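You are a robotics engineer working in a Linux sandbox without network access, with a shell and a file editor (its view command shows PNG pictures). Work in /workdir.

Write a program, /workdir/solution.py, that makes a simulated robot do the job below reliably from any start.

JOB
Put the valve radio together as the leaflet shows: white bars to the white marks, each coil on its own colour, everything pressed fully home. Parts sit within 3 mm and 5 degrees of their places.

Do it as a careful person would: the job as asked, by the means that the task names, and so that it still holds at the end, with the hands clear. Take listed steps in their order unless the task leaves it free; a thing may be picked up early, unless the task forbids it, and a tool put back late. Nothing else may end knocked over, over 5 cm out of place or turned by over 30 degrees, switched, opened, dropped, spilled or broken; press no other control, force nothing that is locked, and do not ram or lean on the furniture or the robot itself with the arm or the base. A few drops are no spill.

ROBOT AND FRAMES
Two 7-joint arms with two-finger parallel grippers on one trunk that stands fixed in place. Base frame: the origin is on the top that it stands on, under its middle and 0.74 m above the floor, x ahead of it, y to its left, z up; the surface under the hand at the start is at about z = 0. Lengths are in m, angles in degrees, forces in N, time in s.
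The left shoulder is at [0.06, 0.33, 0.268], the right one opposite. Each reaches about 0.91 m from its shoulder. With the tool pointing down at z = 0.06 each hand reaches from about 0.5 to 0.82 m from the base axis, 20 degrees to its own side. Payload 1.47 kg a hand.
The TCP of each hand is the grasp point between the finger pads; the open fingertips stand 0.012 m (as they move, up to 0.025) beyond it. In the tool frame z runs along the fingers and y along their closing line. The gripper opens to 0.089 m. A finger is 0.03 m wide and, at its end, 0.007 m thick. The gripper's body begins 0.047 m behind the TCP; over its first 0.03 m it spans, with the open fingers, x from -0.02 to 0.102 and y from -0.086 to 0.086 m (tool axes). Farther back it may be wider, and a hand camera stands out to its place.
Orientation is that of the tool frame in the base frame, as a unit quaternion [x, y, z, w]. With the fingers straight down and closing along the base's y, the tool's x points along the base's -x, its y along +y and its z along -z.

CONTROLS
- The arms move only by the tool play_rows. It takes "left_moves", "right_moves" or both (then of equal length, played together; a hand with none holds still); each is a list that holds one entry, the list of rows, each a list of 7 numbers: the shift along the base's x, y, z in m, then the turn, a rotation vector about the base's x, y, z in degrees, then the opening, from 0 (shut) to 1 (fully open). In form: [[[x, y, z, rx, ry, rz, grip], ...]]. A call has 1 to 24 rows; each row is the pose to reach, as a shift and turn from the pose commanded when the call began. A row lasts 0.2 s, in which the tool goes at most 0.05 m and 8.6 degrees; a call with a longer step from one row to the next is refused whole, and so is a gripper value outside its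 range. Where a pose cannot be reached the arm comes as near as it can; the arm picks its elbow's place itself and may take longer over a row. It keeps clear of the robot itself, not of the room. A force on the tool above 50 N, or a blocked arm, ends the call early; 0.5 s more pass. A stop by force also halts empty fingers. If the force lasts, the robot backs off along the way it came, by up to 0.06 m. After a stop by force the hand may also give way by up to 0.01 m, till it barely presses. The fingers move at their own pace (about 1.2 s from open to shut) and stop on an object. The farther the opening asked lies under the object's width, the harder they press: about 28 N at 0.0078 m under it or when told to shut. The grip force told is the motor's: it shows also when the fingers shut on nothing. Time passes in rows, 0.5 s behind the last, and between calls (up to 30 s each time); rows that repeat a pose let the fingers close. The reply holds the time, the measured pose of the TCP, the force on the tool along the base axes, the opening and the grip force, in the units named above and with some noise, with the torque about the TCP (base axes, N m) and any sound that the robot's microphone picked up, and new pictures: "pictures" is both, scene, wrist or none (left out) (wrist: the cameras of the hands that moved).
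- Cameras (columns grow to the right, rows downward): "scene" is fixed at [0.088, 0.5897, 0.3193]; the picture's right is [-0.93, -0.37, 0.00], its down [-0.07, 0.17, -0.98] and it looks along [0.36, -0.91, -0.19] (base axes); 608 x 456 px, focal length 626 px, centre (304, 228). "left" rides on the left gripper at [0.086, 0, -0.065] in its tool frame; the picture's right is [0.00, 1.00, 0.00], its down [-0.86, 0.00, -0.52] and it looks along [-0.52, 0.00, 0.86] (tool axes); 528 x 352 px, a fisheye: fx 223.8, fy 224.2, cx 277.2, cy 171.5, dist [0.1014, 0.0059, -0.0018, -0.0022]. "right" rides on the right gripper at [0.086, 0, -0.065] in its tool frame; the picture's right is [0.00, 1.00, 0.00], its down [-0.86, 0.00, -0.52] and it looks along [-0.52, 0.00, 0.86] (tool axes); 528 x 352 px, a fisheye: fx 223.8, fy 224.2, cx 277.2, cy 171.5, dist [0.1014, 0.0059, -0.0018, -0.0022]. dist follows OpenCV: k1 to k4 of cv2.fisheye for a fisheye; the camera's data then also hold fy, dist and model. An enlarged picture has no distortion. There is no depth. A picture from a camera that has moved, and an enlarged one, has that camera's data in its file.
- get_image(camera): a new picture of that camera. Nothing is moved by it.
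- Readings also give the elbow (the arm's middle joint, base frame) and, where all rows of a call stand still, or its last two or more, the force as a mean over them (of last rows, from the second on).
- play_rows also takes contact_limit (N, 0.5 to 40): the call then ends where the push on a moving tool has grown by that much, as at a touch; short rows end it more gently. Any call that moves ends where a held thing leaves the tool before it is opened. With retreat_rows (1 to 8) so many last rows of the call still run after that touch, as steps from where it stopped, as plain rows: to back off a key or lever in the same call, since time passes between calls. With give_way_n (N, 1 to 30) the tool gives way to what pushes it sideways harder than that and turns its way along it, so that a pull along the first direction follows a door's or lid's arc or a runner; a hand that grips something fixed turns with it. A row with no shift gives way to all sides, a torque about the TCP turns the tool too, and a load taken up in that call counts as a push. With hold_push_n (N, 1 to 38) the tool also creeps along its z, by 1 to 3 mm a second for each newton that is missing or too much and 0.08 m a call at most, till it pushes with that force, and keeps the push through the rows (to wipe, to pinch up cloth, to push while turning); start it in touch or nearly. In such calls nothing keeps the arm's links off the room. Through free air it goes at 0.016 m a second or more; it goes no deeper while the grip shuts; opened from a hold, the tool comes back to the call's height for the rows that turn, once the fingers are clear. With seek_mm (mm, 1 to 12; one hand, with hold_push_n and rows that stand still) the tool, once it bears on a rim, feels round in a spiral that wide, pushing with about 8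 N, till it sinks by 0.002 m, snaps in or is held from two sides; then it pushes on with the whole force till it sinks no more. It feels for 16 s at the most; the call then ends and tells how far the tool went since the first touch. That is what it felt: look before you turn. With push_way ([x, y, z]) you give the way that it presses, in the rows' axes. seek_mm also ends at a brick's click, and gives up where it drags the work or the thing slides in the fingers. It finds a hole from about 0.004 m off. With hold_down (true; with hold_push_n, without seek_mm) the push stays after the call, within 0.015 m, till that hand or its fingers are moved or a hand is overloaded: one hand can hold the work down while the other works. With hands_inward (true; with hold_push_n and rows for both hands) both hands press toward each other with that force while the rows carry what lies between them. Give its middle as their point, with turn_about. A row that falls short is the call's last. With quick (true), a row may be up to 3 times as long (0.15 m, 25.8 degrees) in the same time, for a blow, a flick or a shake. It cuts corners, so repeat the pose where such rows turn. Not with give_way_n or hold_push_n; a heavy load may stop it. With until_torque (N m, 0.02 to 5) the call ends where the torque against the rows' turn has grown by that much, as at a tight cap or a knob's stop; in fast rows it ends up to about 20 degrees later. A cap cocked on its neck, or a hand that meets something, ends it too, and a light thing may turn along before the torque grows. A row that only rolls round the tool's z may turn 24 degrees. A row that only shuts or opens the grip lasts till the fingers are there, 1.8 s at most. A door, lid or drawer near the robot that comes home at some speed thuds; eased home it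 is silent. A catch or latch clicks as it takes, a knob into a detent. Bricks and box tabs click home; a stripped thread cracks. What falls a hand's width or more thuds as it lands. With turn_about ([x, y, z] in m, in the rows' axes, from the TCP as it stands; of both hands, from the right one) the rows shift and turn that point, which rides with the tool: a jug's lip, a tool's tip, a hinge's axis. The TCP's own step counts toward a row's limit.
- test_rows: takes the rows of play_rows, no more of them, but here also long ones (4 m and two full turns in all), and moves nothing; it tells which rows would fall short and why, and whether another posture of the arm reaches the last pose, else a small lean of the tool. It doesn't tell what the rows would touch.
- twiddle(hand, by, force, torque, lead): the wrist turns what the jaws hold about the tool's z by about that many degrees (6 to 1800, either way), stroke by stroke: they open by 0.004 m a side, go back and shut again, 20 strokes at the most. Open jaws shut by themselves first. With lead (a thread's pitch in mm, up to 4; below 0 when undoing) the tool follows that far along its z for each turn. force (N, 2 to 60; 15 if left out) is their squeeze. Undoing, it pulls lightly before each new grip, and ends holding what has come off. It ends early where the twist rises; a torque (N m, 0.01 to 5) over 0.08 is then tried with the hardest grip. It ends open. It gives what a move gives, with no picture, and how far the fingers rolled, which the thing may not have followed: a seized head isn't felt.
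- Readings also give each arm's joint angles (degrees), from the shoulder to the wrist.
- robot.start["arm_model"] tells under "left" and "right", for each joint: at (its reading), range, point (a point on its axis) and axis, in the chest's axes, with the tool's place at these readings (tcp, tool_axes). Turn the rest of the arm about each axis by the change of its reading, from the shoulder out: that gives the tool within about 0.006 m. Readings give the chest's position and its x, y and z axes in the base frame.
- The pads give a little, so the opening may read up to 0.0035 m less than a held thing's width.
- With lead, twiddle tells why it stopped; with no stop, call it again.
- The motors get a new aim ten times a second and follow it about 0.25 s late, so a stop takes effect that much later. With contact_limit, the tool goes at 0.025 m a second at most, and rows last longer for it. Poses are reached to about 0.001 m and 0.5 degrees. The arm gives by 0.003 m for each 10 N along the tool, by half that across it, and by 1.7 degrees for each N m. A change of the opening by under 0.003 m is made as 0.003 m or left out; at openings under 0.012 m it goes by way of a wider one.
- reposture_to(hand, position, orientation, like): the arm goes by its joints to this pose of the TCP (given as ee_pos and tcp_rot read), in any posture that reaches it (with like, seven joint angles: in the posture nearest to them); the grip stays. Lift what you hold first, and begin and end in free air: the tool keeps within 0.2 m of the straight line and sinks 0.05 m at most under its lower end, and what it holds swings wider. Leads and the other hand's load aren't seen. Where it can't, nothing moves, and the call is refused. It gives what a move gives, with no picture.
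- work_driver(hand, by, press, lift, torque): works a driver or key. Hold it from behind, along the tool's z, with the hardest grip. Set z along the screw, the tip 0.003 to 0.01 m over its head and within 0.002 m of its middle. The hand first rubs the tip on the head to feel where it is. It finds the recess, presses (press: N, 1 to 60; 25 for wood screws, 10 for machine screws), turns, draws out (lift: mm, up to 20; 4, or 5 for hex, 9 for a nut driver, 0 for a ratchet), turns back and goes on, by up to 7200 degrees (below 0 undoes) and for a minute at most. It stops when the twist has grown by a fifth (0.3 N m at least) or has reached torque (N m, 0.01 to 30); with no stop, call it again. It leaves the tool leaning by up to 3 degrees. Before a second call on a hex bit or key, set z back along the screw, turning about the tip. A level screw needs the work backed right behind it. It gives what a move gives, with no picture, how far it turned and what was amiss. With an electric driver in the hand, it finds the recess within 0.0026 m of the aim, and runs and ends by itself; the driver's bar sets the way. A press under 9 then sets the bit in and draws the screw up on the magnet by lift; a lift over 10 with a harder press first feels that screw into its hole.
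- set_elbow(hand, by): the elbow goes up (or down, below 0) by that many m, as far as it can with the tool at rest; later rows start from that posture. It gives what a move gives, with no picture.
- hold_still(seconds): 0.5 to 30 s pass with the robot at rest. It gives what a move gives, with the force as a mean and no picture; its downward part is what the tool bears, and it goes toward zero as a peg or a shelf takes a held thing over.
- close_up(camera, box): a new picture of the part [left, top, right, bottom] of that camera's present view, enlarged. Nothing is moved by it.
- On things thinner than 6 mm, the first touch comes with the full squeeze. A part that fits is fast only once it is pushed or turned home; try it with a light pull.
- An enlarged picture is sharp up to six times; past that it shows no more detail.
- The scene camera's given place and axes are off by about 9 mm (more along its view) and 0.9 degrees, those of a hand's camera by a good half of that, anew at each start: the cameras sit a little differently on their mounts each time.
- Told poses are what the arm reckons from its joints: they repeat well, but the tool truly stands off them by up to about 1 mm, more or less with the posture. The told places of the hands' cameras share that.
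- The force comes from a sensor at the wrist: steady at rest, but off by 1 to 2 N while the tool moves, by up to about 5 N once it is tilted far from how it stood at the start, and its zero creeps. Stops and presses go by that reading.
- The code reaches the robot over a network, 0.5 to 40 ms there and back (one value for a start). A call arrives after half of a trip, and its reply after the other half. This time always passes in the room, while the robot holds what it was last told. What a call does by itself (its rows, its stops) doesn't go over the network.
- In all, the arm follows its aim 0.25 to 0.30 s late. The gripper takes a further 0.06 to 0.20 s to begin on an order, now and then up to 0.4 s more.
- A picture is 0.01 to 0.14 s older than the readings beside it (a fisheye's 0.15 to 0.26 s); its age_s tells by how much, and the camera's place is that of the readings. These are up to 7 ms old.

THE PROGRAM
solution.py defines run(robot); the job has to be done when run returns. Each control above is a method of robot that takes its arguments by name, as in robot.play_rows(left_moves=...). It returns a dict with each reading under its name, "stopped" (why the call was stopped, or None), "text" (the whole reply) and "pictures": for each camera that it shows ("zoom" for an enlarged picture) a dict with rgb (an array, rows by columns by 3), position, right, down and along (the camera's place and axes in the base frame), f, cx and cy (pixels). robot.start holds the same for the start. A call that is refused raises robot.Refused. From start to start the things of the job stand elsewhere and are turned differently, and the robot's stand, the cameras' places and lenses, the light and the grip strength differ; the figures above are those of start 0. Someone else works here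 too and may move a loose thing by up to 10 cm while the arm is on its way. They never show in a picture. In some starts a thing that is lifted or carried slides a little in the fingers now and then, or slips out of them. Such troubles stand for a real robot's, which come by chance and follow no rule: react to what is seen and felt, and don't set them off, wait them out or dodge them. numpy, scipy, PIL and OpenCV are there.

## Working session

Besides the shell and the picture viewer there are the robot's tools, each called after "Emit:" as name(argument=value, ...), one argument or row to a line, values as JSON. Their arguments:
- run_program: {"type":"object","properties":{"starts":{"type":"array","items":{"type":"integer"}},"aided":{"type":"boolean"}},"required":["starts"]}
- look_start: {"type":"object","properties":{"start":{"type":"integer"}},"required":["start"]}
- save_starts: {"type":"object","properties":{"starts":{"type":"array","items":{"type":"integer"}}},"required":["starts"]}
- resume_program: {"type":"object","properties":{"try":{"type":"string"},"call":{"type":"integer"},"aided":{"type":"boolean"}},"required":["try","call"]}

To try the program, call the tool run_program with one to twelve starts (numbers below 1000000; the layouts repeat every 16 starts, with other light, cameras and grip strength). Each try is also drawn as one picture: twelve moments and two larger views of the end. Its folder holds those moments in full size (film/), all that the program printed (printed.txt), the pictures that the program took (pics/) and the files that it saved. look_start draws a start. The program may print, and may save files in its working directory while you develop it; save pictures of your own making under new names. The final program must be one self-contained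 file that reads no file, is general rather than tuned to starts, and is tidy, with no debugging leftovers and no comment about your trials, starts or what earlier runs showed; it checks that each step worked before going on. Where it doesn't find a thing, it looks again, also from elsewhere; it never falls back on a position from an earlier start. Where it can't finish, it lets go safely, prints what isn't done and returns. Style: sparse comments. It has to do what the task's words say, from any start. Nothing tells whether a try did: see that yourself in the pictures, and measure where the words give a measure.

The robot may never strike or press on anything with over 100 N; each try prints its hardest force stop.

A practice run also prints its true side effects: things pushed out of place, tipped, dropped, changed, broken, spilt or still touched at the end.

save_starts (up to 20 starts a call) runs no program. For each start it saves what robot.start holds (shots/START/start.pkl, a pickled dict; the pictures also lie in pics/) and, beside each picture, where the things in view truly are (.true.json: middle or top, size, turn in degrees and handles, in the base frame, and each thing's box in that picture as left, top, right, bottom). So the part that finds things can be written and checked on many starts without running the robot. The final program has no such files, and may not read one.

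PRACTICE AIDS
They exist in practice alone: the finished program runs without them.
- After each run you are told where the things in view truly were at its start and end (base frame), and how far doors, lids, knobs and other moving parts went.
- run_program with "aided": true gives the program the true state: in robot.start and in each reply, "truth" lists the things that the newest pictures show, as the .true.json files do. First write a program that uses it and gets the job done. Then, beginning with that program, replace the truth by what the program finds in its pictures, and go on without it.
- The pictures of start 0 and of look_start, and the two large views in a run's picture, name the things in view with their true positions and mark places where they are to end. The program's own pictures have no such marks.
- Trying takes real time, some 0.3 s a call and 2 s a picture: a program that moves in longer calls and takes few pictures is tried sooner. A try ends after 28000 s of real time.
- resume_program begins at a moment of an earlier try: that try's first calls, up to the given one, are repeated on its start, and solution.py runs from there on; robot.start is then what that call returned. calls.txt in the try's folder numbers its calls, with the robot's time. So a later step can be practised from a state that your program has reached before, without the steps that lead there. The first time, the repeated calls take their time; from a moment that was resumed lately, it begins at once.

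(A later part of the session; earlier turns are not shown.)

```bash
cd /workdir && cat src/a_geom.py src/b_robot.py src/c_view.py
```

```text
"""Puts the valve radio together with the right arm. Lengths are in mm, angles in degrees."""
from dataclasses import dataclass
from functools import cache
from itertools import islice, product

import cv2
import numpy as np
from numpy.linalg import inv, norm, pinv
from scipy.ndimage import grey_dilation
from scipy.optimize import least_squares
from scipy.spatial.transform import Rotation

X, Y, Z = np.eye(3)
RANDOM = np.random.default_rng(1)


class Trouble(Exception):
    """A step did not work."""


# ---------------------------------------------------------------- geometry

def about(axis, angle):
    return Rotation.from_rotvec(np.multiply.outer(angle, axis), degrees=True).as_matrix()


def pose(place=(0, 0, 0), turn=(0, 0, 0)):
    frame = np.eye(4)
    frame[:3, :3] = Rotation.from_rotvec(turn, degrees=True).as_matrix()
    frame[:3, 3] = place
    return frame


def put(frame, points):
    return np.asarray(points, float) @ frame[:3, :3].T + frame[:3, 3]


def moved(frame, shift=(0, 0, 0), turn=(0, 0, 0)):
    """The frame shifted and turned about its own origin, in base axes."""
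    return pose(frame[:3, 3] + shift, turn) @ pose(-frame[:3, 3]) @ frame


def between(a, b):
    turn = Rotation.from_matrix(b[:3, :3] @ a[:3, :3].T).as_rotvec(degrees=True)
    return b[:3, 3] - a[:3, 3], turn


def heading(vector):
    return np.degrees(np.arctan2(vector[1], vector[0]))


def lean(frame):
    return np.degrees(np.arccos(np.clip(frame[2, 2], -1, 1)))


def unit(vectors):
    return vectors / np.maximum(norm(vectors, axis=-1, keepdims=True), 1e-9)


def corners(low, high):
    return np.array(list(product(*zip(low, high))), float)


def pointing(place, yaw, tilt=0):
    """Fingers down; at yaw 0 the camera is on the -x side, and a positive tilt raises it."""
    return pose(place, yaw * Z) @ pose(turn=(180 + tilt) * Y)


class Solid:
    """A box whose outline is grown by a radius; with no width it is a cylinder."""

    def __init__(self, frame, low, high, radius=0):
        self.frame = frame @ pose(np.add(low, high) / 2)
        self.half = np.subtract(high, low) / 2
        self.radius = radius
        extent = abs(self.frame[:3, :3]) @ (self.half + (radius, radius, 0))
        self.box = self.frame[:3, 3] + [-extent, extent]

    def distance(self, points):
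        d = abs((points - self.frame[:3, 3]) @ self.frame[:3, :3]) - self.half
        side = self.join(d[..., 0], d[..., 1]) - self.radius
        return self.join(side, d[..., 2])

    @staticmethod
    def join(a, b):
        return np.where((a > 0) & (b > 0), np.sqrt(a * a + b * b), np.maximum(a, b))


def distance(solids, points, most=40):
    """How far each point is from the nearest solid, up to a limit."""
    flat, boxes = points.reshape(-1, 3), np.reshape([solid.box for solid in solids], (-1, 2, 3))
    near = (boxes[:, 0] < flat.max(0) + most) & (boxes[:, 1] > flat.min(0) - most)
    nearest = np.full(points.shape[:-1], float(most))
    for i in np.flatnonzero(near.all(1)):
        nearest = np.minimum(nearest, solids[i].distance(points))
    return nearest


# ---------------------------------------------------------------- the robot's shape

OPEN = 89
SHOULDER = np.array([60, -330, 268.])
UPPER, FORE, WRIST = np.array([[52.5, 0, 293], [-77.5, 0, 342.5], [-76, 0, 246.8]])
JOINT_AXES = np.array([Z, Y, Z, Y, Z, Y, Z])
LIMITS = np.array([[-110, -116, -78, -3, -78, 2, -175], [125, 50, 78, 181, 78, 178, 175]])  # the range used
CAPSULES = [  # link, two ends, radius
    (0, (0, 0, 0), (0, 75, 0), 52), (1, (0, 90, 0), (0, 80, 100), 40),
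    (1, (0, 70, 110), (0, 0, 150), 45), (2, (0, 0, 153), (0, 0, 223), 45),
    (2, (52, 0, 293), (52, -70, 293), 48), (3, (0, -85, 0), (-77, -75, 120), 34),
    (3, (-77, -60, 125), (-77, 0, 125), 43), (4, (0, 0, -210), (0, 0, -140), 42),
    (4, (0, -30, -110), (0, -70, -60), 25), (4, (0, -70, -60), (0, -60, 0), 30),
    (4, (0, -50, 0), (0, 0, 0), 40), (5, (0, 0, 0), (-76, 0, 0), 42),
    (6, (0, 0, -250), (0, 0, -130), 40)]
TRUNK = [Solid(pose(SHOULDER), (0, 0, -268), (0, 0, -215), 82),
         Solid(pose(SHOULDER), (0, 0, -268), (0, 0, 50), 65),
         Solid(pose(), (0, 0, 0), (0, 0, 250), 65)]
LENS = pose((86, 0, -65), -31.2 * Y) @ pose(turn=90 * Z)


def fingertip(gap):
    return np.sqrt(55 ** 2 - (gap / 2 - 9) ** 2) - 30


@cache
def hand_points(gap, pitch=7):
    """Points on the skin of the gripper and its camera, in the tool frame."""
    tip, y = fingertip(gap), gap / 2
    swing = 40.15 - np.degrees(np.arcsin((y - 9) / 55))
    _, ky, kz = (0, 35, -91) + about(X, swing) @ (0, 51, 25)
    outlines = [  # x from, x to, y, z
        [(-16, 16, y, tip - 40), (-16, 16, y, tip), (-16, 16, y + 6, tip),
         (-16, 16, y + 6, tip - 40)],
        [(-9, 9, y + 12, tip - 8), (-9, 9, y + 12, tip - 40), (-14, 14, y + 19, tip - 46),
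         (-14, 14, y + 32, tip - 60), (-8, 8, ky, kz), (-8, 8, ky, kz - 14), (-8, 8, 50, -100)],
        [(-20, 30, 0, -47), (-20, 30, 40, -47), (-20, 30, 53, -60), (-20, 30, 53, -105),
         (-37, 37, 37, -130)],
        [(-56, -32, 0, -80), (-56, -32, 16, -80), (-56, -32, 16, -122)],
        [(72, 100, 0, -61), (72, 100, 14, -61), (72, 111, 14, -75), (60, 111, 14, -100),
         (36, 70, 10, -122)]]
    points = []
    for outline in np.array(sum((list(zip(o, o[1:])) for o in outlines), [])):
        for x0, x1, y, z in np.linspace(*outline, int(np.ptp(outline, axis=0).max() / pitch) + 2):
            points += [(x, y, z) for x in np.linspace(x0, x1, int((x1 - x0) / pitch) + 2)]
    return np.unique(np.r_[points, np.multiply(points, (1, -1, 1))].round(1), axis=0)


def fingers(tool, gap):
    tip, y = fingertip(gap), gap / 2
    return [Solid(tool @ pose(turn=side * Z), low, high) for side in (0, 180) for low, high in (
        ((-17, y + 0.3, tip - 42), (17, y + 8, tip + 1)), ((-10, y, tip - 46), (10, y + 13, tip - 6)),
        ((-14, y + 2, -60), (14, y + 32, tip - 42)))]


def links(postures):
    """Axes and origin of each link, for many postures at once."""
    postures = np.atleast_2d(postures) + (0, 0, 0, 0, 0, 0, 180)
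    axes, origin, frames = np.eye(3), np.tile(SHOULDER, (len(postures), 1)), []
    steps = 0 * X, 0 * X, UPPER, FORE, 0 * X, WRIST, 0 * X
    for angle, axis, step in zip(postures.T, JOINT_AXES, steps):
        axes = axes @ about(axis, angle)
        frames.append((axes, origin))
        origin = origin + axes @ step
    return frames


def carried(link, points):
    return points @ link[0].transpose(0, 2, 1) + link[1][:, None]


def slack(postures):
    """How far each joint is from its limits; a folded forearm has to pass the upper arm's bulge."""
    left = np.minimum(postures - LIMITS[0], LIMITS[1] - postures)
    left[:, 2] = np.minimum(left[:, 2], 44 - postures[:, 2] + 2.5 * (175 - postures[:, 3]))
    return left


def postures_for(tool):
    """Elbow-up joint angles that reach the tool pose, sampled over the last joint."""
    q7 = np.tile(np.arange(-168, 169, 2.), 2)
    branch = np.repeat([1, -1], len(q7) // 2)
    hand = tool[:3, :3] @ about(Z, -180 - q7)
    span = np.einsum('nji,nj->ni', hand, tool[:3, 3] - hand @ WRIST - SHOULDER)
    a, b = norm(UPPER), norm(FORE)
    bend = ((span ** 2).sum(1) - a * a - b * b) / (2 * a * b)
    q4 = np.degrees(np.arccos(bend.clip(-1, 1))) + heading(UPPER[::-2]) - heading(FORE[::-2])
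    fore = about(Y, -q4) @ UPPER + FORE
    rise = fore[:, 2] / np.hypot(span[:, 0], span[:, 2])
    q6 = branch * np.degrees(np.arccos(rise.clip(-1, 1))) - heading(span.T[::-2])
    q5 = heading(fore.T) - heading(np.einsum('nij,nj->in', about(Y, q6), span))
    upper = hand @ about(Y, -q6) @ about(Z, -q5) @ about(Y, -q4)
    side = np.where(upper[:, 2, 0] < 0, 1, -1)
    q = np.c_[heading(side * upper[:, :, 2].T),
              side * np.degrees(np.arccos(upper[:, 2, 2].clip(-1, 1))),
              heading(side * (upper[:, 2] * (-1, 1, 1)).T), q4,
              (q5 + 180) % 360 - 180, (q6 + 180) % 360 - 180, q7]
    return q[(abs(bend) < 1) & (abs(rise) < 1) & (slack(q).min(1) > 2)]


def follow(posture, goal):
    """The postures that the arm takes by itself on a straight way to the goal."""
    postures, tool = [posture], pose()
    for share in 1 / 5, 1 / 4, 1 / 3, 1 / 2, 1, 1:
        axes, origins = (np.concatenate(column) for column in zip(*links(postures[-1])))
        pivots = np.einsum('nij,nj->ni', axes, JOINT_AXES)
        motions = np.c_[np.radians(np.cross(pivots, origins[6] - origins)), pivots]
        tool[:3] = np.c_[axes[6], origins[6]]
        postures.append(postures[-1] + share * np.concatenate(between(tool, goal)) @ pinv(motions))
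    return np.array(postures)


def arm_room(postures, solids, trunk=TRUNK):
    """How far the arm's links stay from the solids, and its wrist from the trunk, for each posture."""
    frames, rooms = links(postures), []
    for i, a, b, radius in CAPSULES:
        spine = carried(frames[i], np.linspace(a, b, 4))
        rooms.append(distance(solids + trunk * (i > 3), spine, radius + 36).min(1) - radius)
    return np.min(rooms, axis=0)


def hand_room(postures, solids, points):
    """How far points that ride with the tool stay from the solids and the upper arm."""
    frames = links(postures)
    points = carried(frames[6], points)
    room = distance(solids + TRUNK, points).min(1)
    for i, a, b, radius in CAPSULES[:4]:
        centres = carried(frames[i], np.linspace(a, b, 3))
        room = np.minimum(room, norm(points[:, None] - centres[:, :, None], axis=-1).min((1, 2)) - radius)
    return room


def ranked_postures(tool, solids):
    """The postures for a tool pose, each with its cost, the most comfortable first."""
    q = postures_for(tool)
    room = arm_room(q, solids) if len(q) else np.zeros(0)
    cost = (abs(q[:, 2]) / 12 + abs(q[:, 4]) / 4 + (np.maximum(0, 35 - room) / 8) ** 2
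            + 50 * (np.maximum(0, 1 - slack(q) / (12, 12, 12, 6.5, 12, 12, 22)) ** 2).sum(1))
    return [(q[i], cost[i]) for i in np.argsort(cost) if room[i] > 6]


def best_posture(tool, solids):
    return next(iter(ranked_postures(tool, solids)), (None, np.inf))


# ---------------------------------------------------------------- moving

class Arm:
    def __init__(self, robot, side):
        self.robot, self.side = robot, side
        self.sounds = ''
        self.read(robot.start)
        self.aim, self.gap, self.clear_height = self.tool, OPEN, self.tool[2, 3]

    def read(self, reply):
        place, turn, self.joints, self.force, torque, width = (
            np.array(reply[f'{self.side}_{name}'])
            for name in ('ee_pos', 'tcp_rot', 'joint angles', 'contact_force', 'ft_torque', 'width'))
        self.tool = pose(place * 1000, Rotation.from_quat(turn).as_rotvec(degrees=True))
        self.torque, self.width = torque * 1000, float(width * 1000)
        self.still = False
        self.sounds += str(reply.get('heard') or '')
        halted = bool(reply['stopped']) or 'out of reach' in reply['text']
        if halted:
            self.aim = self.tool
        return not halted

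    def rows(self, goal, step=35):
        shift, turn = between(self.aim, goal)
        count = min(int(max(norm(shift) / step, norm(turn) / 8)) + 1, 23)
        return {f'{self.side}_moves': [[
            [*(k * shift / 1000).tolist(), *(k * turn).tolist(), float(self.gap / OPEN)]
            for k in np.minimum(np.arange(1, count + 2) / count, 1)]]}

    def line(self, goal, step=35, **options):
        """Goes straight to the goal; false if something stopped it."""
        reply = self.robot.play_rows(**self.rows(goal, step), **options)
        self.aim = goal
        return self.read(reply)

    def go(self, goal, step=35, **options):
        if not self.line(goal, step, **options):
            raise Trouble('the hand was stopped on its way')

    def rise(self):
        """Goes straight up to the height at which the hand last travelled."""
        height, outward = self.clear_height, unit((self.aim[:3, 3] - SHOULDER) * (1, 1, 0))
        for _ in range(4):
            self.shift(np.clip(height - self.aim[2, 3], 0, 24) * Z, 6)
            if self.shift(max(0, height - self.aim[2, 3]) * Z, 20):
                return
            self.shift(2 * outward)
        raise Trouble('the hand cannot rise')

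    def ease(self):
        """Takes the push off without lifting."""
        self.shift((self.tool - self.aim)[2, 3] * Z)

    def holds(self):
        self.rest()
        return self.gap == 0 and self.width > 6

    def snapped(self):
        return self.sounds.rfind('snap') > self.sounds.rfind('pop')

    def shift(self, by, step=35, **options):
        return self.line(moved(self.aim, by), step, **options)

    def reaches(self, goal, solids):
        """Whether the arm gets straight to the goal without touching or swinging its elbow."""
        way = follow(self.joints, goal)
        dbg('  room', arm_room(way, solids, []).min().round(), '\n  slack', slack(way).min().round(1))
        return (arm_room(way, solids, []).min() > 8 and slack(way).min() > 2
                and 'fall short' not in self.robot.test_rows(**self.rows(goal))['text'])

    def grip(self, gap):
        if gap != self.gap:
            self.gap = min(gap, OPEN)
            self.line(self.aim)

    def rest(self):
        if not self.still:
            self.read(self.robot.hold_still(seconds=0.5))
            self.still = True

    def jump(self, tool, posture):
        reply = self.robot.reposture_to(
            hand=self.side, position=(tool[:3, 3] / 1000).tolist(), like=posture.tolist(),
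            orientation=Rotation.from_matrix(tool[:3, :3]).as_quat().tolist())
        self.aim, self.clear_height = tool, tool[2, 3]
        dbg('  jump', tool[:3, 3].round(), posture.round(), (reply[f'{self.side}_joint angles'] - posture).round())
        if not self.read(reply):
            raise Trouble('the arm met something on its way')

    def travel(self, goal, solids, posture, load=np.zeros((0, 3))):
        """Goes through free air by the joints, round whatever is in the way."""
        points = np.r_[hand_points(max(self.gap, self.width), 16), load]
        for attempt in range(6):
            try:
                for stop in self.route(goal, posture, solids, points, direct=not attempt):
                    self.jump(*stop)
                return
            except self.robot.Refused as refusal:
                dbg('  refused', refusal)
                continue
        raise Trouble('no way there')

    def route(self, goal, posture, solids, points, direct):
        def room(q):
            return np.minimum(arm_room(q, solids), hand_room(q, solids, points))

        def free(a, b):
            way = np.linspace(a[1], b[1], int(abs(a[1] - b[1]).max() / 5) + 8)
            axes, places = links(way)[6]
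            straight = np.linspace(places[0], places[-1], len(way))
            if (places[:, 2].min() < straight[:, 2].min() - 35
                    or norm(places - straight, axis=1).max() > 170
                    or axes[:, 2, 2].max() > max(-0.75, axes[[0, -1], 2, 2].max() + 0.1)):
                return False
            rooms = room(way)
            return rooms.min() > min(25, 0.8 * rooms[0] - 1, 0.8 * rooms[-1] - 1, rooms[0] - 1)

        def length(*stops):
            return sum(norm((a[1] - b[1]) * (1, 1, 1, 1, 1, 1, 0.3)) for a, b in zip(stops, stops[1:]))

        start, end = (self.tool, self.joints), (goal, posture)
        if direct and free(start, end):
            return [end]
        stops = []
        for _ in range(120):
            bearing, reach, height, roll = RANDOM.uniform((-80, 170, 210, -160), (60, 380, 380, 160))
            place = SHOULDER * (1, 1, 0) + about(Z, bearing) @ (reach, 0, height)
            tool = pointing(place, bearing + 180 + roll)
            q = best_posture(tool, solids)[0]
            if q is not None and room(q)[0] > 30:
                stops.append((tool, q))
        stops.sort(key=lambda stop: length(start, stop, end))
        firsts = []
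        for stop in stops:
            if free(start, stop):
                if free(stop, end):
                    return [stop, end]
                firsts.append(stop)
        pairs = product(firsts, [stop for stop in stops if free(stop, end)])
        for a, b in sorted(pairs, key=lambda pair: length(start, *pair, end))[:200]:
            if free(a, b):
                return [a, b, end]
        raise Trouble('no free way there')


# ---------------------------------------------------------------- pictures

class View:
    """A picture and its camera; mount corrects the told pose and gain the colours."""

    def __init__(self, picture, mount, gain=1, screens=()):
        self.picture, self.screens = picture, list(screens)
        self.rgb = (picture['rgb'] * gain).astype(np.float32)
        axes = Rotation.from_matrix(np.c_[picture['right'], picture['down'], picture['along']])
        self.told = pose(np.multiply(picture['position'], 1000), axes.as_rotvec(degrees=True))
        self.frame = self.told @ mount
        soft = cv2.GaussianBlur(np.log(self.rgb + 30), (0, 0), 0.9)
        self.slopes = np.gradient(soft, axis=(1, 0))
        gx, gy = self.slopes
        ways = np.dstack([(gx * gx - gy * gy).sum(-1), 2 * (gx * gy).sum(-1)])
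        self.grain = 0.002 + 2 * np.percentile(norm(np.dstack(self.slopes), axis=-1), 35)
        ways /= norm(ways, axis=-1, keepdims=True) + 2 * self.grain ** 2
        self.ways = cv2.GaussianBlur(ways, (0, 0), 1.5)  # edge directions, at twice their angle

    def project(self, points, frame=None):
        lens = self.picture
        x, y, z = np.moveaxis(put(inv(self.frame if frame is None else frame), points), -1, 0)
        scale = 1 / np.maximum(z, 1)
        if lens.get('model') == 'fisheye':
            radius = np.hypot(x, y) + 1e-9
            angle = np.arctan2(radius, z)
            scale = angle * np.polyval([*lens['dist'][::-1], 1], np.minimum(angle, 1.3) ** 2) / radius
        return np.stack([lens['cx'] - 0.5 + lens['f'] * x * scale,
                         lens['cy'] - 0.5 + lens.get('fy', lens['f']) * y * scale], -1)

    def shows(self, pixels):
        return ((pixels > 2) & (pixels < np.array(self.rgb.shape[1::-1]) - 3)).all(-1)

    def sample(self, points):
        return lookup(self.rgb, self.project(points))


def lookup(image, pixels):
    return cv2.remap(image, pixels.astype(np.float32), None, cv2.INTER_CUBIC,
                     borderMode=cv2.BORDER_REPLICATE)


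def grid(frame, half_x, half_y, pitch):
    """Points of the frame's xy plane; rows run along x, columns along y."""
    x, y = (np.arange(-round(half / pitch), round(half / pitch) + 1) * pitch for half in (half_x, half_y))
    return put(frame, np.stack(np.broadcast_arrays(x[:, None], y, 0), -1))
```

```bash
cd /workdir && cat src/d_shape.py src/e_fit.py
```

```text
# ---------------------------------------------------------------- the kit

BLACK, BROWN, RED, GREEN = (44, 41, 40), (110, 64, 44), (165, 55, 52), (45, 108, 63)
COPPER, METAL, GOLD, CREAM = (160, 85, 42), (141, 143, 155), (150, 120, 58), (205, 200, 180)
MAROON, YELLOW, WOOD, BLUE = (83, 58, 49), (215, 188, 65), (135, 100, 64), (102, 115, 124)
PAPER = (200, 201, 202)
PINS = [(6, 4.5, 1.6), (6, -4.5, 1.6), (-5, 6.5, 2), (-5, -6.5, 2)]  # x, y, radius


class Shape:
    """Edges (point, tangent, two normals, sharp) and paint (point, normal, colour) of a thing."""

    def __init__(self, *blocks):
        self.blocks = blocks
        *self.half, _, self.height, self.radius = np.max([*blocks, (0,) * 5], axis=0)
        self.edges, self.paint = np.zeros((0, 5, 3)), np.zeros((0, 3, 3))

    def solids(self, frame, grow=0):
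        return [Solid(frame, (-x, -y, low - grow), (x, y, high + grow), radius + grow)
                for x, y, low, high, radius in self.blocks]

    def bounds(self, frame, margin):
        side = self.radius + max(self.half) + margin
        return put(frame, corners((-side, -side, -margin), (side, side, self.height + margin)))

    def middle(self, frame):
        return put(frame, self.height / 2 * Z)

    def skin(self, frame):
        """Points on its body, without the pins."""
        return put(frame, self.edges[self.edges[:, 0, 2] >= 0, 0][::5])

    def lying(self):
        """Frames in which it lies on its side, with its middle over the origin."""
        def settled(tilt, roll):
            frame = pose(turn=tilt * Y) @ pose(-self.height / 2 * Z, roll * Z)
            return moved(frame, -put(frame, self.edges[:, 0])[:, 2].min() * Z)

        return [min((settled(tilt, roll) for tilt in range(80, 91)), key=lambda frame: self.middle(frame)[2])
                for roll in ([0] if self.radius else [0, 90])]

    def on_end(self):
        return [pose(), pose(self.height * Z, 180 * Y)]

    def add(self, name, *columns):
        rows = np.stack(np.broadcast_arrays(*columns), -2).reshape(-1, len(columns), 3)
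        setattr(self, name, np.r_[getattr(self, name), rows])

    def turned(self, *profile, centre=(0, 0, 0), step=5):
        """Adds a round body; each row is z, radius, whether it shows as a ring, colour above it."""
        out = about(Z, np.arange(0, 360, step)) @ X
        rings = [centre + z * Z + radius * out for z, radius, *_ in profile]
        normals = [unit(np.cross(np.cross(Z, out), b - a)) for a, b in zip(rings, rings[1:])]
        for (_, _, sharp, colour), a, b, below, above in zip(
                profile, rings, rings[1:], [-Z] + normals, normals):
            count = int(norm(b[0] - a[0]) / 1.5) + 1
            skin = a + (b - a) * ((np.arange(count) + 0.5) / count)[:, None, None]
            self.add('edges', a, np.cross(Z, out), below, above, sharp)
            self.add('edges', skin, unit(b - a), above @ about(Z, step / 2), above @ about(Z, -step / 2), 0)
            if colour:
                self.add('paint', skin[count // 2 % 2::2, ::3], above[::3], colour)
        return self

    def line(self, a, b, *normals):
        points = np.linspace(a, b, min(int(norm(np.subtract(b, a))), 80) + 2)[1:-1]
        self.add('edges', points, unit(np.subtract(b, a)), normals[0], normals[-1], 1)

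    def box(self, low, high, colour):
        centre, half = np.add(low, high) / 2, np.subtract(high, low) / 2
        faces = [X, Y, Z, -X, -Y, -Z]
        for i, a in enumerate(faces):
            u, v = half * faces[i - 1], half * faces[i - 2]
            spots = np.array(list(product(np.linspace(-0.8, 0.8, 6), repeat=2)))
            self.add('paint', centre + half * a + spots @ [u, v], a, colour)
            for b in faces[:i]:
                if not a @ b:
                    middle, reach = centre + half * (a + b), half * np.cross(a, b)
                    self.line(middle - reach, middle + reach, a, b)
        return self

    def pinned(self, length, pins):
        for x, y, radius in pins:
            self.turned((-length, radius / 3, 0, None), (2 - length, radius, 0, None), (0, radius, 0, None),
                        centre=(x, y, 0), step=30)
        return self

    def barred(self):
        for y in -2.9, 2.9:
            self.line((-15, y, 3), (-15, y, 17), -X)
        return self.pinned(13, PINS)


def valve(colour, height, radius):
    def glass(z, r, sharp=0):
        return 22 + z * (height - 22), r * radius, sharp, None

    shape = Shape((0, 0, 0, 30, 15), (0, 0, 30, 0.69 * height + 2, radius), (0, 0, 30, height, 0.78 * radius))
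    shape.turned(glass(0.667, 0.625, 1), glass(0.668, 0))
    return shape.turned(
        (0.2, 13.9, 1, colour), (22, 14.9, 1, None), (22, 13.2, 1, None), glass(0.455, 0.992),
        glass(0.55, 0.935), glass(0.7, 0.74), (height - 12.15, 0.732 * radius, 1, None),
        (height - 4.4, 0.585 * radius, 0, None), (height - 1.1, 0.33 * radius, 0, None),
        (height, 0, 0, None)).barred()


def coil(colour):
    return Shape((0, 0, 0, 56, 15.3)).turned(
        (0.7, 14.85, 1, colour), (19.2, 15.15, 1, COPPER), (37.4, 15.15, 1, colour),
        (56, 14.85, 1, colour), (56, 8, 1, colour), (56, 0, 0, None)).barred()


def knob(colour, radius):
    return Shape((0, 0, 0, 19, radius)).turned(
        (0, 3.2, 1, colour), (0, radius - 0.15, 1, colour), (17, radius - 0.15, 0, colour), (19, radius - 2.1, 1, colour),
        (19.2, 0.545 * radius, 1, GOLD), (19.3, 0, 0, None))


def can():
    return Shape((0, 0, 0, 73, 22.8)).turned(
        (0, 22.5, 0, None), (5, 22.5, 0, None), (5, 21.6, 0, METAL), (70, 21.6, 1, METAL),
        (73, 19, 1, METAL), (73, 0, 0, None))


def block(colour, x, y, height):
    return Shape((x, y, 0, height, 0)).box((0.5 - x, 0.5 - y, 0.4), (x - 0.5, y - 0.5, height - 0.4), colour)


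@dataclass(eq=False)
class Kind:
    name: str
    shape: Shape
    seats: list  # where its foot rests on the chassis when it is home
    slots: list  # where it stands in the rack
    hold: float  # height at which the pads bear
    depth: float  # how far beyond the TCP they do so
    stroke: float  # from first touch to home
    period: int  # turn after which it fits again; 0 if any turn fits

    @cache
    def grasp(self, yaw, tilt, aside, height):
        """The tool in the part's frame."""
        return pose(turn=yaw * Z) @ pointing((aside, 0, height), 0, tilt) @ pose(-self.depth * Z)


SMALL = Kind('small valve', valve(BLACK, 82, 16.5), [(55, 103, 45), (55, 37, 45), (55, -29, 45)],
             [(31, -93), (31, -33), (31, 93)], 49, 11, 13, 360)
BIG = Kind('big valve', valve(BROWN, 108, 21), [(55, -99, 45)], [(31, 31)], 61, 12, 13, 360)
RED_COIL = Kind('red coil', coil(RED), [(0, 95, 50)], [(-31, 31)], 46, 12, 13, 360)
GREEN_COIL = Kind('green coil', coil(GREEN), [(0, 18, 50)], [(-31, -93)], 46, 12, 13, 360)
CAN = Kind('can', can(), [(0, 95, 42), (0, 18, 42)], [], 57, 8, 8, 0)
CRYSTAL = Kind('crystal', block(MAROON, 6, 10.5, 29).pinned(10, [(0, -6.25, 1.3), (0, 6.25, 1.3)]),
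               [(0, -50, 45)], [(-31, -33)], 24, 17, 10, 180)
PLUG = Kind('plug', block(YELLOW, 8.25, 10.5, 19).pinned(10, [(0, -5, 1.4), (0, 5, 1.4)]),
            [(0, -105, 45)], [(-31, 93)], 12, 17, 10, 180)
BLACK_KNOB = Kind('black knob', knob(BLACK, 19), [(-57, -12, 45.5)], [], 11, 18, 10.5, 0)
CREAM_KNOB = Kind('cream knob', knob(CREAM, 12), [(-57, 92, 45.5), (-57, -98, 45.5)], [],
                  11, 18, 10.5, 0)
KINDS = [SMALL, BIG, RED_COIL, GREEN_COIL, CAN, CRYSTAL, PLUG, BLACK_KNOB, CREAM_KNOB]

POCKETS = [slot for kind in KINDS[:4] for slot in kind.slots]
RACK = block(WOOD, 56, 120, 20)
LEAFLET = Shape().box((0, -210, -0.2), (297, 210, 0), PAPER)
HOLES = np.array([np.add(seat, (x, y, 0)) for kind in KINDS[:4] for seat in kind.seats for x, y, _ in PINS]
                 + [(0, y, 45) for y in (-43.75, -56.25, -100, -110)]) + 0.2 * Z
DISCS = ([(*seat, 18.5, BLACK) for seat in SMALL.seats]
         + [(55, -99, 45, 18.5, BROWN), (0, 95, 50, 20, RED), (0, 18, 50, 20, GREEN),
            (-57, -12, 41, 26.4, CREAM)])


def chassis_shape():
    shape = block(BLUE, 85, 135, 40)
    for *top, radius, colour in DISCS:
        chamfer = 2 * (top[2] > 45)
        shape.turned((40 - top[2], radius, 1, None), (-chamfer - 0.1, radius, 0, None),
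                     (0, radius - chamfer, 1, colour), (0, 12, 0, None), centre=top)
    for top in CRYSTAL.seats + PLUG.seats:
        shape.box(np.add(top, (-11, -13, -5)), np.add(top, (11, 13, 0)), CREAM)
    for foot in BLACK_KNOB.seats + CREAM_KNOB.seats:
        shape.turned((0, 3, 0, GOLD), (9, 3, 0, GOLD), (10.5, 2, 1, GOLD), (10.5, 0, 0, None), centre=foot)
    return shape


CHASSIS = chassis_shape()


# ---------------------------------------------------------------- fitting shapes to pictures

def in_sight(view, points, screens):
    eye, clear = view.frame[:3, 3], view.shows(view.project(points))
    if len(points):
        reach = 2 + np.linspace(0, 1, 40) ** 1.5 * (norm(eye - points, axis=1)[:, None] - 50)
        rays = points[:, None] + reach[..., None] * unit(eye - points)[:, None]
        middle = rays.mean(0)
        girth = norm(rays - middle, axis=-1).max(0)
        for solid in *screens, *view.screens:
            close = solid.distance(middle) <= girth
            if close.any() and solid.distance(eye) > 0:
                clear &= solid.distance(rays[:, close]).min(1) > 0
    return clear


def outline(view, shape, frame, screens, most=1500):
    """The shape's visible edge points in its own frame, their pixels and their normals there."""
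    point, tangent, a, b, sharp = shape.edges.transpose(1, 0, 2)
    ray = put(inv(frame), view.frame[:3, 3]) - point
    a, b = (a * ray).sum(1) > 0, (b * ray).sum(1) > 0
    seen = np.flatnonzero((a != b) | (a & (sharp[:, 0] > 0)))
    seen = RANDOM.permutation(seen)[:most]
    seen = np.concatenate([
        group[in_sight(view, put(frame, point[group]), screens + shape.solids(frame, grow))]
        for group, grow in ((seen[point[seen, 2] >= 0], -4), (seen[point[seen, 2] < 0], 0))])
    pixels = view.project(put(frame, point[seen]))
    along = unit(view.project(put(frame, point[seen] + 0.1 * tangent[seen])) - pixels)
    return point[seen], pixels, along[:, ::-1] * (1, -1)


def edge_peaks(view, pixels, normals, offsets):
    """Strength and exact offset of the edges met on a walk along each normal."""
    if not len(pixels):
        return np.zeros((2, 0, len(offsets)))
    walk = pixels[:, None] + offsets[:, None] * normals[:, None]
    gx, gy = (lookup(slope, walk) for slope in view.slopes)
    nx, ny = normals.T[..., None, None]
    across, along = norm(gx * nx + gy * ny, axis=-1), norm(gx * ny - gy * nx, axis=-1)
    before, after = np.roll(across, 1, 1), np.roll(across, -1, 1)
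    peak = (across >= before) & (across > after) & (abs(offsets) < offsets[-1])
    strength = np.maximum(across - 1.5 * along, 0) ** 1.5
    fraction = 0.5 * (after - before) / np.maximum(2 * across - before - after, 1e-9)
    return peak * strength / (strength + view.grain ** 1.5), offsets + peak * fraction


def fit(views, shape, frame, spans, screens=(), pivot=None):
    """Moves the shape onto the edges in the views; gives its frame and the share of edges found.

    The spans say how far it may shift along and turn about the axes of the pivot frame."""
    pivot = frame if pivot is None else pivot
    basis = np.diag(spans)[np.flatnonzero(spans)]
    state, quality = np.zeros(len(basis)), 0

    def placed(values):
        return pivot @ pose(*np.split(values @ basis, 2)) @ inv(pivot) @ frame

    for stage in range(6):
        here, motions, found = placed(state), [], []
        outlines = [outline(view, shape, here, list(screens), 300 if stage < 4 else 1500) for view in views]
        for view, (points, pixels, normals) in zip(views, outlines):
            motions.append(np.transpose([
                ((view.project(put(placed(state + step), points)) - pixels) * normals).sum(1) / 0.01
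                for step in 0.01 * np.eye(len(basis))]))
        motion = np.concatenate(motions)
        if len(motion) < 20:
            return frame, 0
        shares = np.concatenate([np.full(len(m), (len(m) + 20) ** -0.5) for m in motions])
        shares /= shares.mean()
        reach = max(np.percentile(norm(motion, axis=1), 90) * 0.4 ** stage, 4)
        offsets = np.arange(-int(1.3 * reach) - 3, int(1.3 * reach) + 4)
        strength, offset = np.concatenate(
            [edge_peaks(view, *seen[1:], offsets) for view, seen in zip(views, outlines)], 1)
        strength *= shares[:, None]
        if stage < 4:
            blur = max(reach * 0.04 * len(basis), 1.5)
            bump = -(np.arange(-int(blur), int(blur) + 1) / blur) ** 2
            table = grey_dilation(strength, structure=bump[None], mode='constant')
            spread = inv(np.eye(len(basis)) * 3 + 5 * motion.T @ motion / len(motion) / reach ** 2)
            steps = RANDOM.multivariate_normal(0 * state, spread * (3 if stage == 0 else 1), 4000)
            steps[0] = 0
            score = sum(row.take((steps @ way + (0.5 - offsets[0])).astype(int), mode='clip')
                        for row, way in zip(table, motion)) / len(motion)
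            step = steps[np.argmax(score - 0.02 * ((state + steps) ** 2).sum(1))]
        else:
            step = 0 * state
            for blur in 1.5, 1, 1, 0.7, 0.7, 0.7:
                weight = strength * np.exp(-0.5 * ((offset - (motion @ step)[:, None]) / blur) ** 2)
                pull = 1 + 0.1 * weight.sum()
                step = np.linalg.solve(motion.T * weight.sum(1) @ motion + pull * np.eye(len(basis)),
                                       motion.T @ (weight * offset).sum(1) - pull * state)
            quality = (strength * (abs(offset - (motion @ step)[:, None]) < 1.5)).max(1).mean()
        state = state + step
    return placed(state), quality


def best_fit(views, shape, frames, spans, screens, pivot):
    """The best fit from the frames, the likeliest first, and from beginnings scattered round them."""
    results = []
    for frame, scatter in product(frames, (0, 0.5)):
        start = pivot @ pose(*np.split(scatter * RANDOM.normal(0, spans), 2)) @ inv(pivot) @ frame
        start = fit(views, shape, start, spans, screens, pivot)[0]
        results.append(fit(views, shape, start, spans, screens, pivot))
    return max(results, key=lambda result: result[1] - 0.004 * norm((result[0] - frames[0])[:3, 3]))


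def fit_key(views, shape, frame, screens):
    """Turns a keyed part about its axis until its bar and pins match the views."""
    key, spans = Shape(*shape.blocks).barred(), (0, 0, 0, 0, 0, 6)
    results = [fit(views, key, frame @ pose(turn=turn * Z), spans, screens) for turn in range(-18, 19, 6)]
    turned, quality = fit(views, key, max(results, key=lambda result: result[1])[0], spans, screens)
    dbg(' key', between(frame, turned)[1][2].round(1), f'q{quality:.2f}')
    return turned if quality > 0.2 else frame


# ---------------------------------------------------------------- the chassis

def find_chassis(view):
    pitch = 3
    spots = grid(pose(), 85, 135, pitch)
    template = np.full(spots.shape, BLUE, np.float32)
    plates = [(*seat, 13, CREAM) for seat in CRYSTAL.seats + PLUG.seats]
    for x, y, _, radius, colour in DISCS + plates:
        template[norm(spots - (x, y, 0), axis=-1) < radius] = colour
    best = 0, None
    for yaw in range(-180, 180, 4):
        points = grid(pose((320, -200, 43), yaw * Z), 400, 400, pitch)
        match = cv2.matchTemplate(view.sample(points), template, cv2.TM_CCOEFF_NORMED)
        _, score, _, (column, row) = cv2.minMaxLoc(match)
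        if score > best[0]:
            centre = points[row + spots.shape[0] // 2, column + spots.shape[1] // 2]
            best = score, pose(centre * (1, 1, 0), yaw * Z)
    dbg('chassis match', best[0])
    return fit([view], CHASSIS, best[1], (6, 6, 0, 0, 0, 4))[0] if best[0] > 0.55 else None


def hole_centre(view, centre):
    """The point about which the picture is round, or None."""
    for _ in range(6):
        points = grid(pose(centre), 5.4, 5.4, 0.2)
        gx, gy = np.gradient(cv2.GaussianBlur(view.sample(points), (0, 0), 1), axis=(0, 1))
        offset = (points - centre)[..., None, :2]
        weight = np.sqrt(((4.5 - norm(offset, axis=-1)) / 0.6).clip(0, 1))
        rows = np.stack([gy * weight, -gx * weight], -1)
        misses, rows = (rows * offset).sum(-1).ravel(), rows.reshape(-1, 2)
        centre = centre + np.r_[np.linalg.lstsq(rows, misses, rcond=None)[0], 0]
    return centre if (misses ** 2).sum() < 0.35 * (rows ** 2).sum() - 1 else None


def find_holes(view, chassis, screens=()):
    holes = put(chassis, HOLES)
    centres = {i: hole_centre(view, holes[i]) for i in np.flatnonzero(in_sight(view, holes, screens))}
    good = [i for i, centre in centres.items() if centre is not None and norm(centre - holes[i]) < 3]
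    return HOLES[good], np.array([centres[i] for i in good]).reshape(-1, 3)


def calibrate(views, chassis):
    """Solves for the camera's mount and the chassis from the socket holes in several views."""
    seen = []
    for view in views:
        holes, centres = find_holes(view, fit([view], CHASSIS, chassis, (20, 20, 10, 0, 0, 3))[0])
        seen.append((holes, view.project(centres)))

    def misses(values):
        mount, shift, *sways = (pose(*pair) for pair in values.reshape(-1, 2, 3))
        return np.concatenate(
            [(view.project(put(chassis @ shift, holes), view.told @ sway @ mount) - pixels).ravel() / 0.1
             for view, sway, (holes, pixels) in zip(views, sways, seen)]
            + [values[8:11] / (1, 0.1, 0.1), (values[12:].reshape(-1, 2, 3) / [[0.2], [0.025]]).ravel()])

    result = least_squares(misses, np.zeros(12 + 6 * len(views)), x_scale='jac')
    result = least_squares(misses, result.x, loss='soft_l1', x_scale='jac', max_nfev=40)
    mount, shift, *sways = result.x.reshape(-1, 2, 3)
    dbg('calib', [len(s[0]) for s in seen], mount.ravel(), (chassis @ pose(*shift))[:3, 3], shift[1], np.median(abs(result.fun)), abs(np.array(sways)).max((0, 2)))
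    if sum(len(holes) > 7 for holes, _ in seen) < 4 or abs(np.array(sways)).max() > 2:
        raise Trouble('the views of the chassis do not agree')
    return pose(*mount), chassis @ pose(*shift)
```

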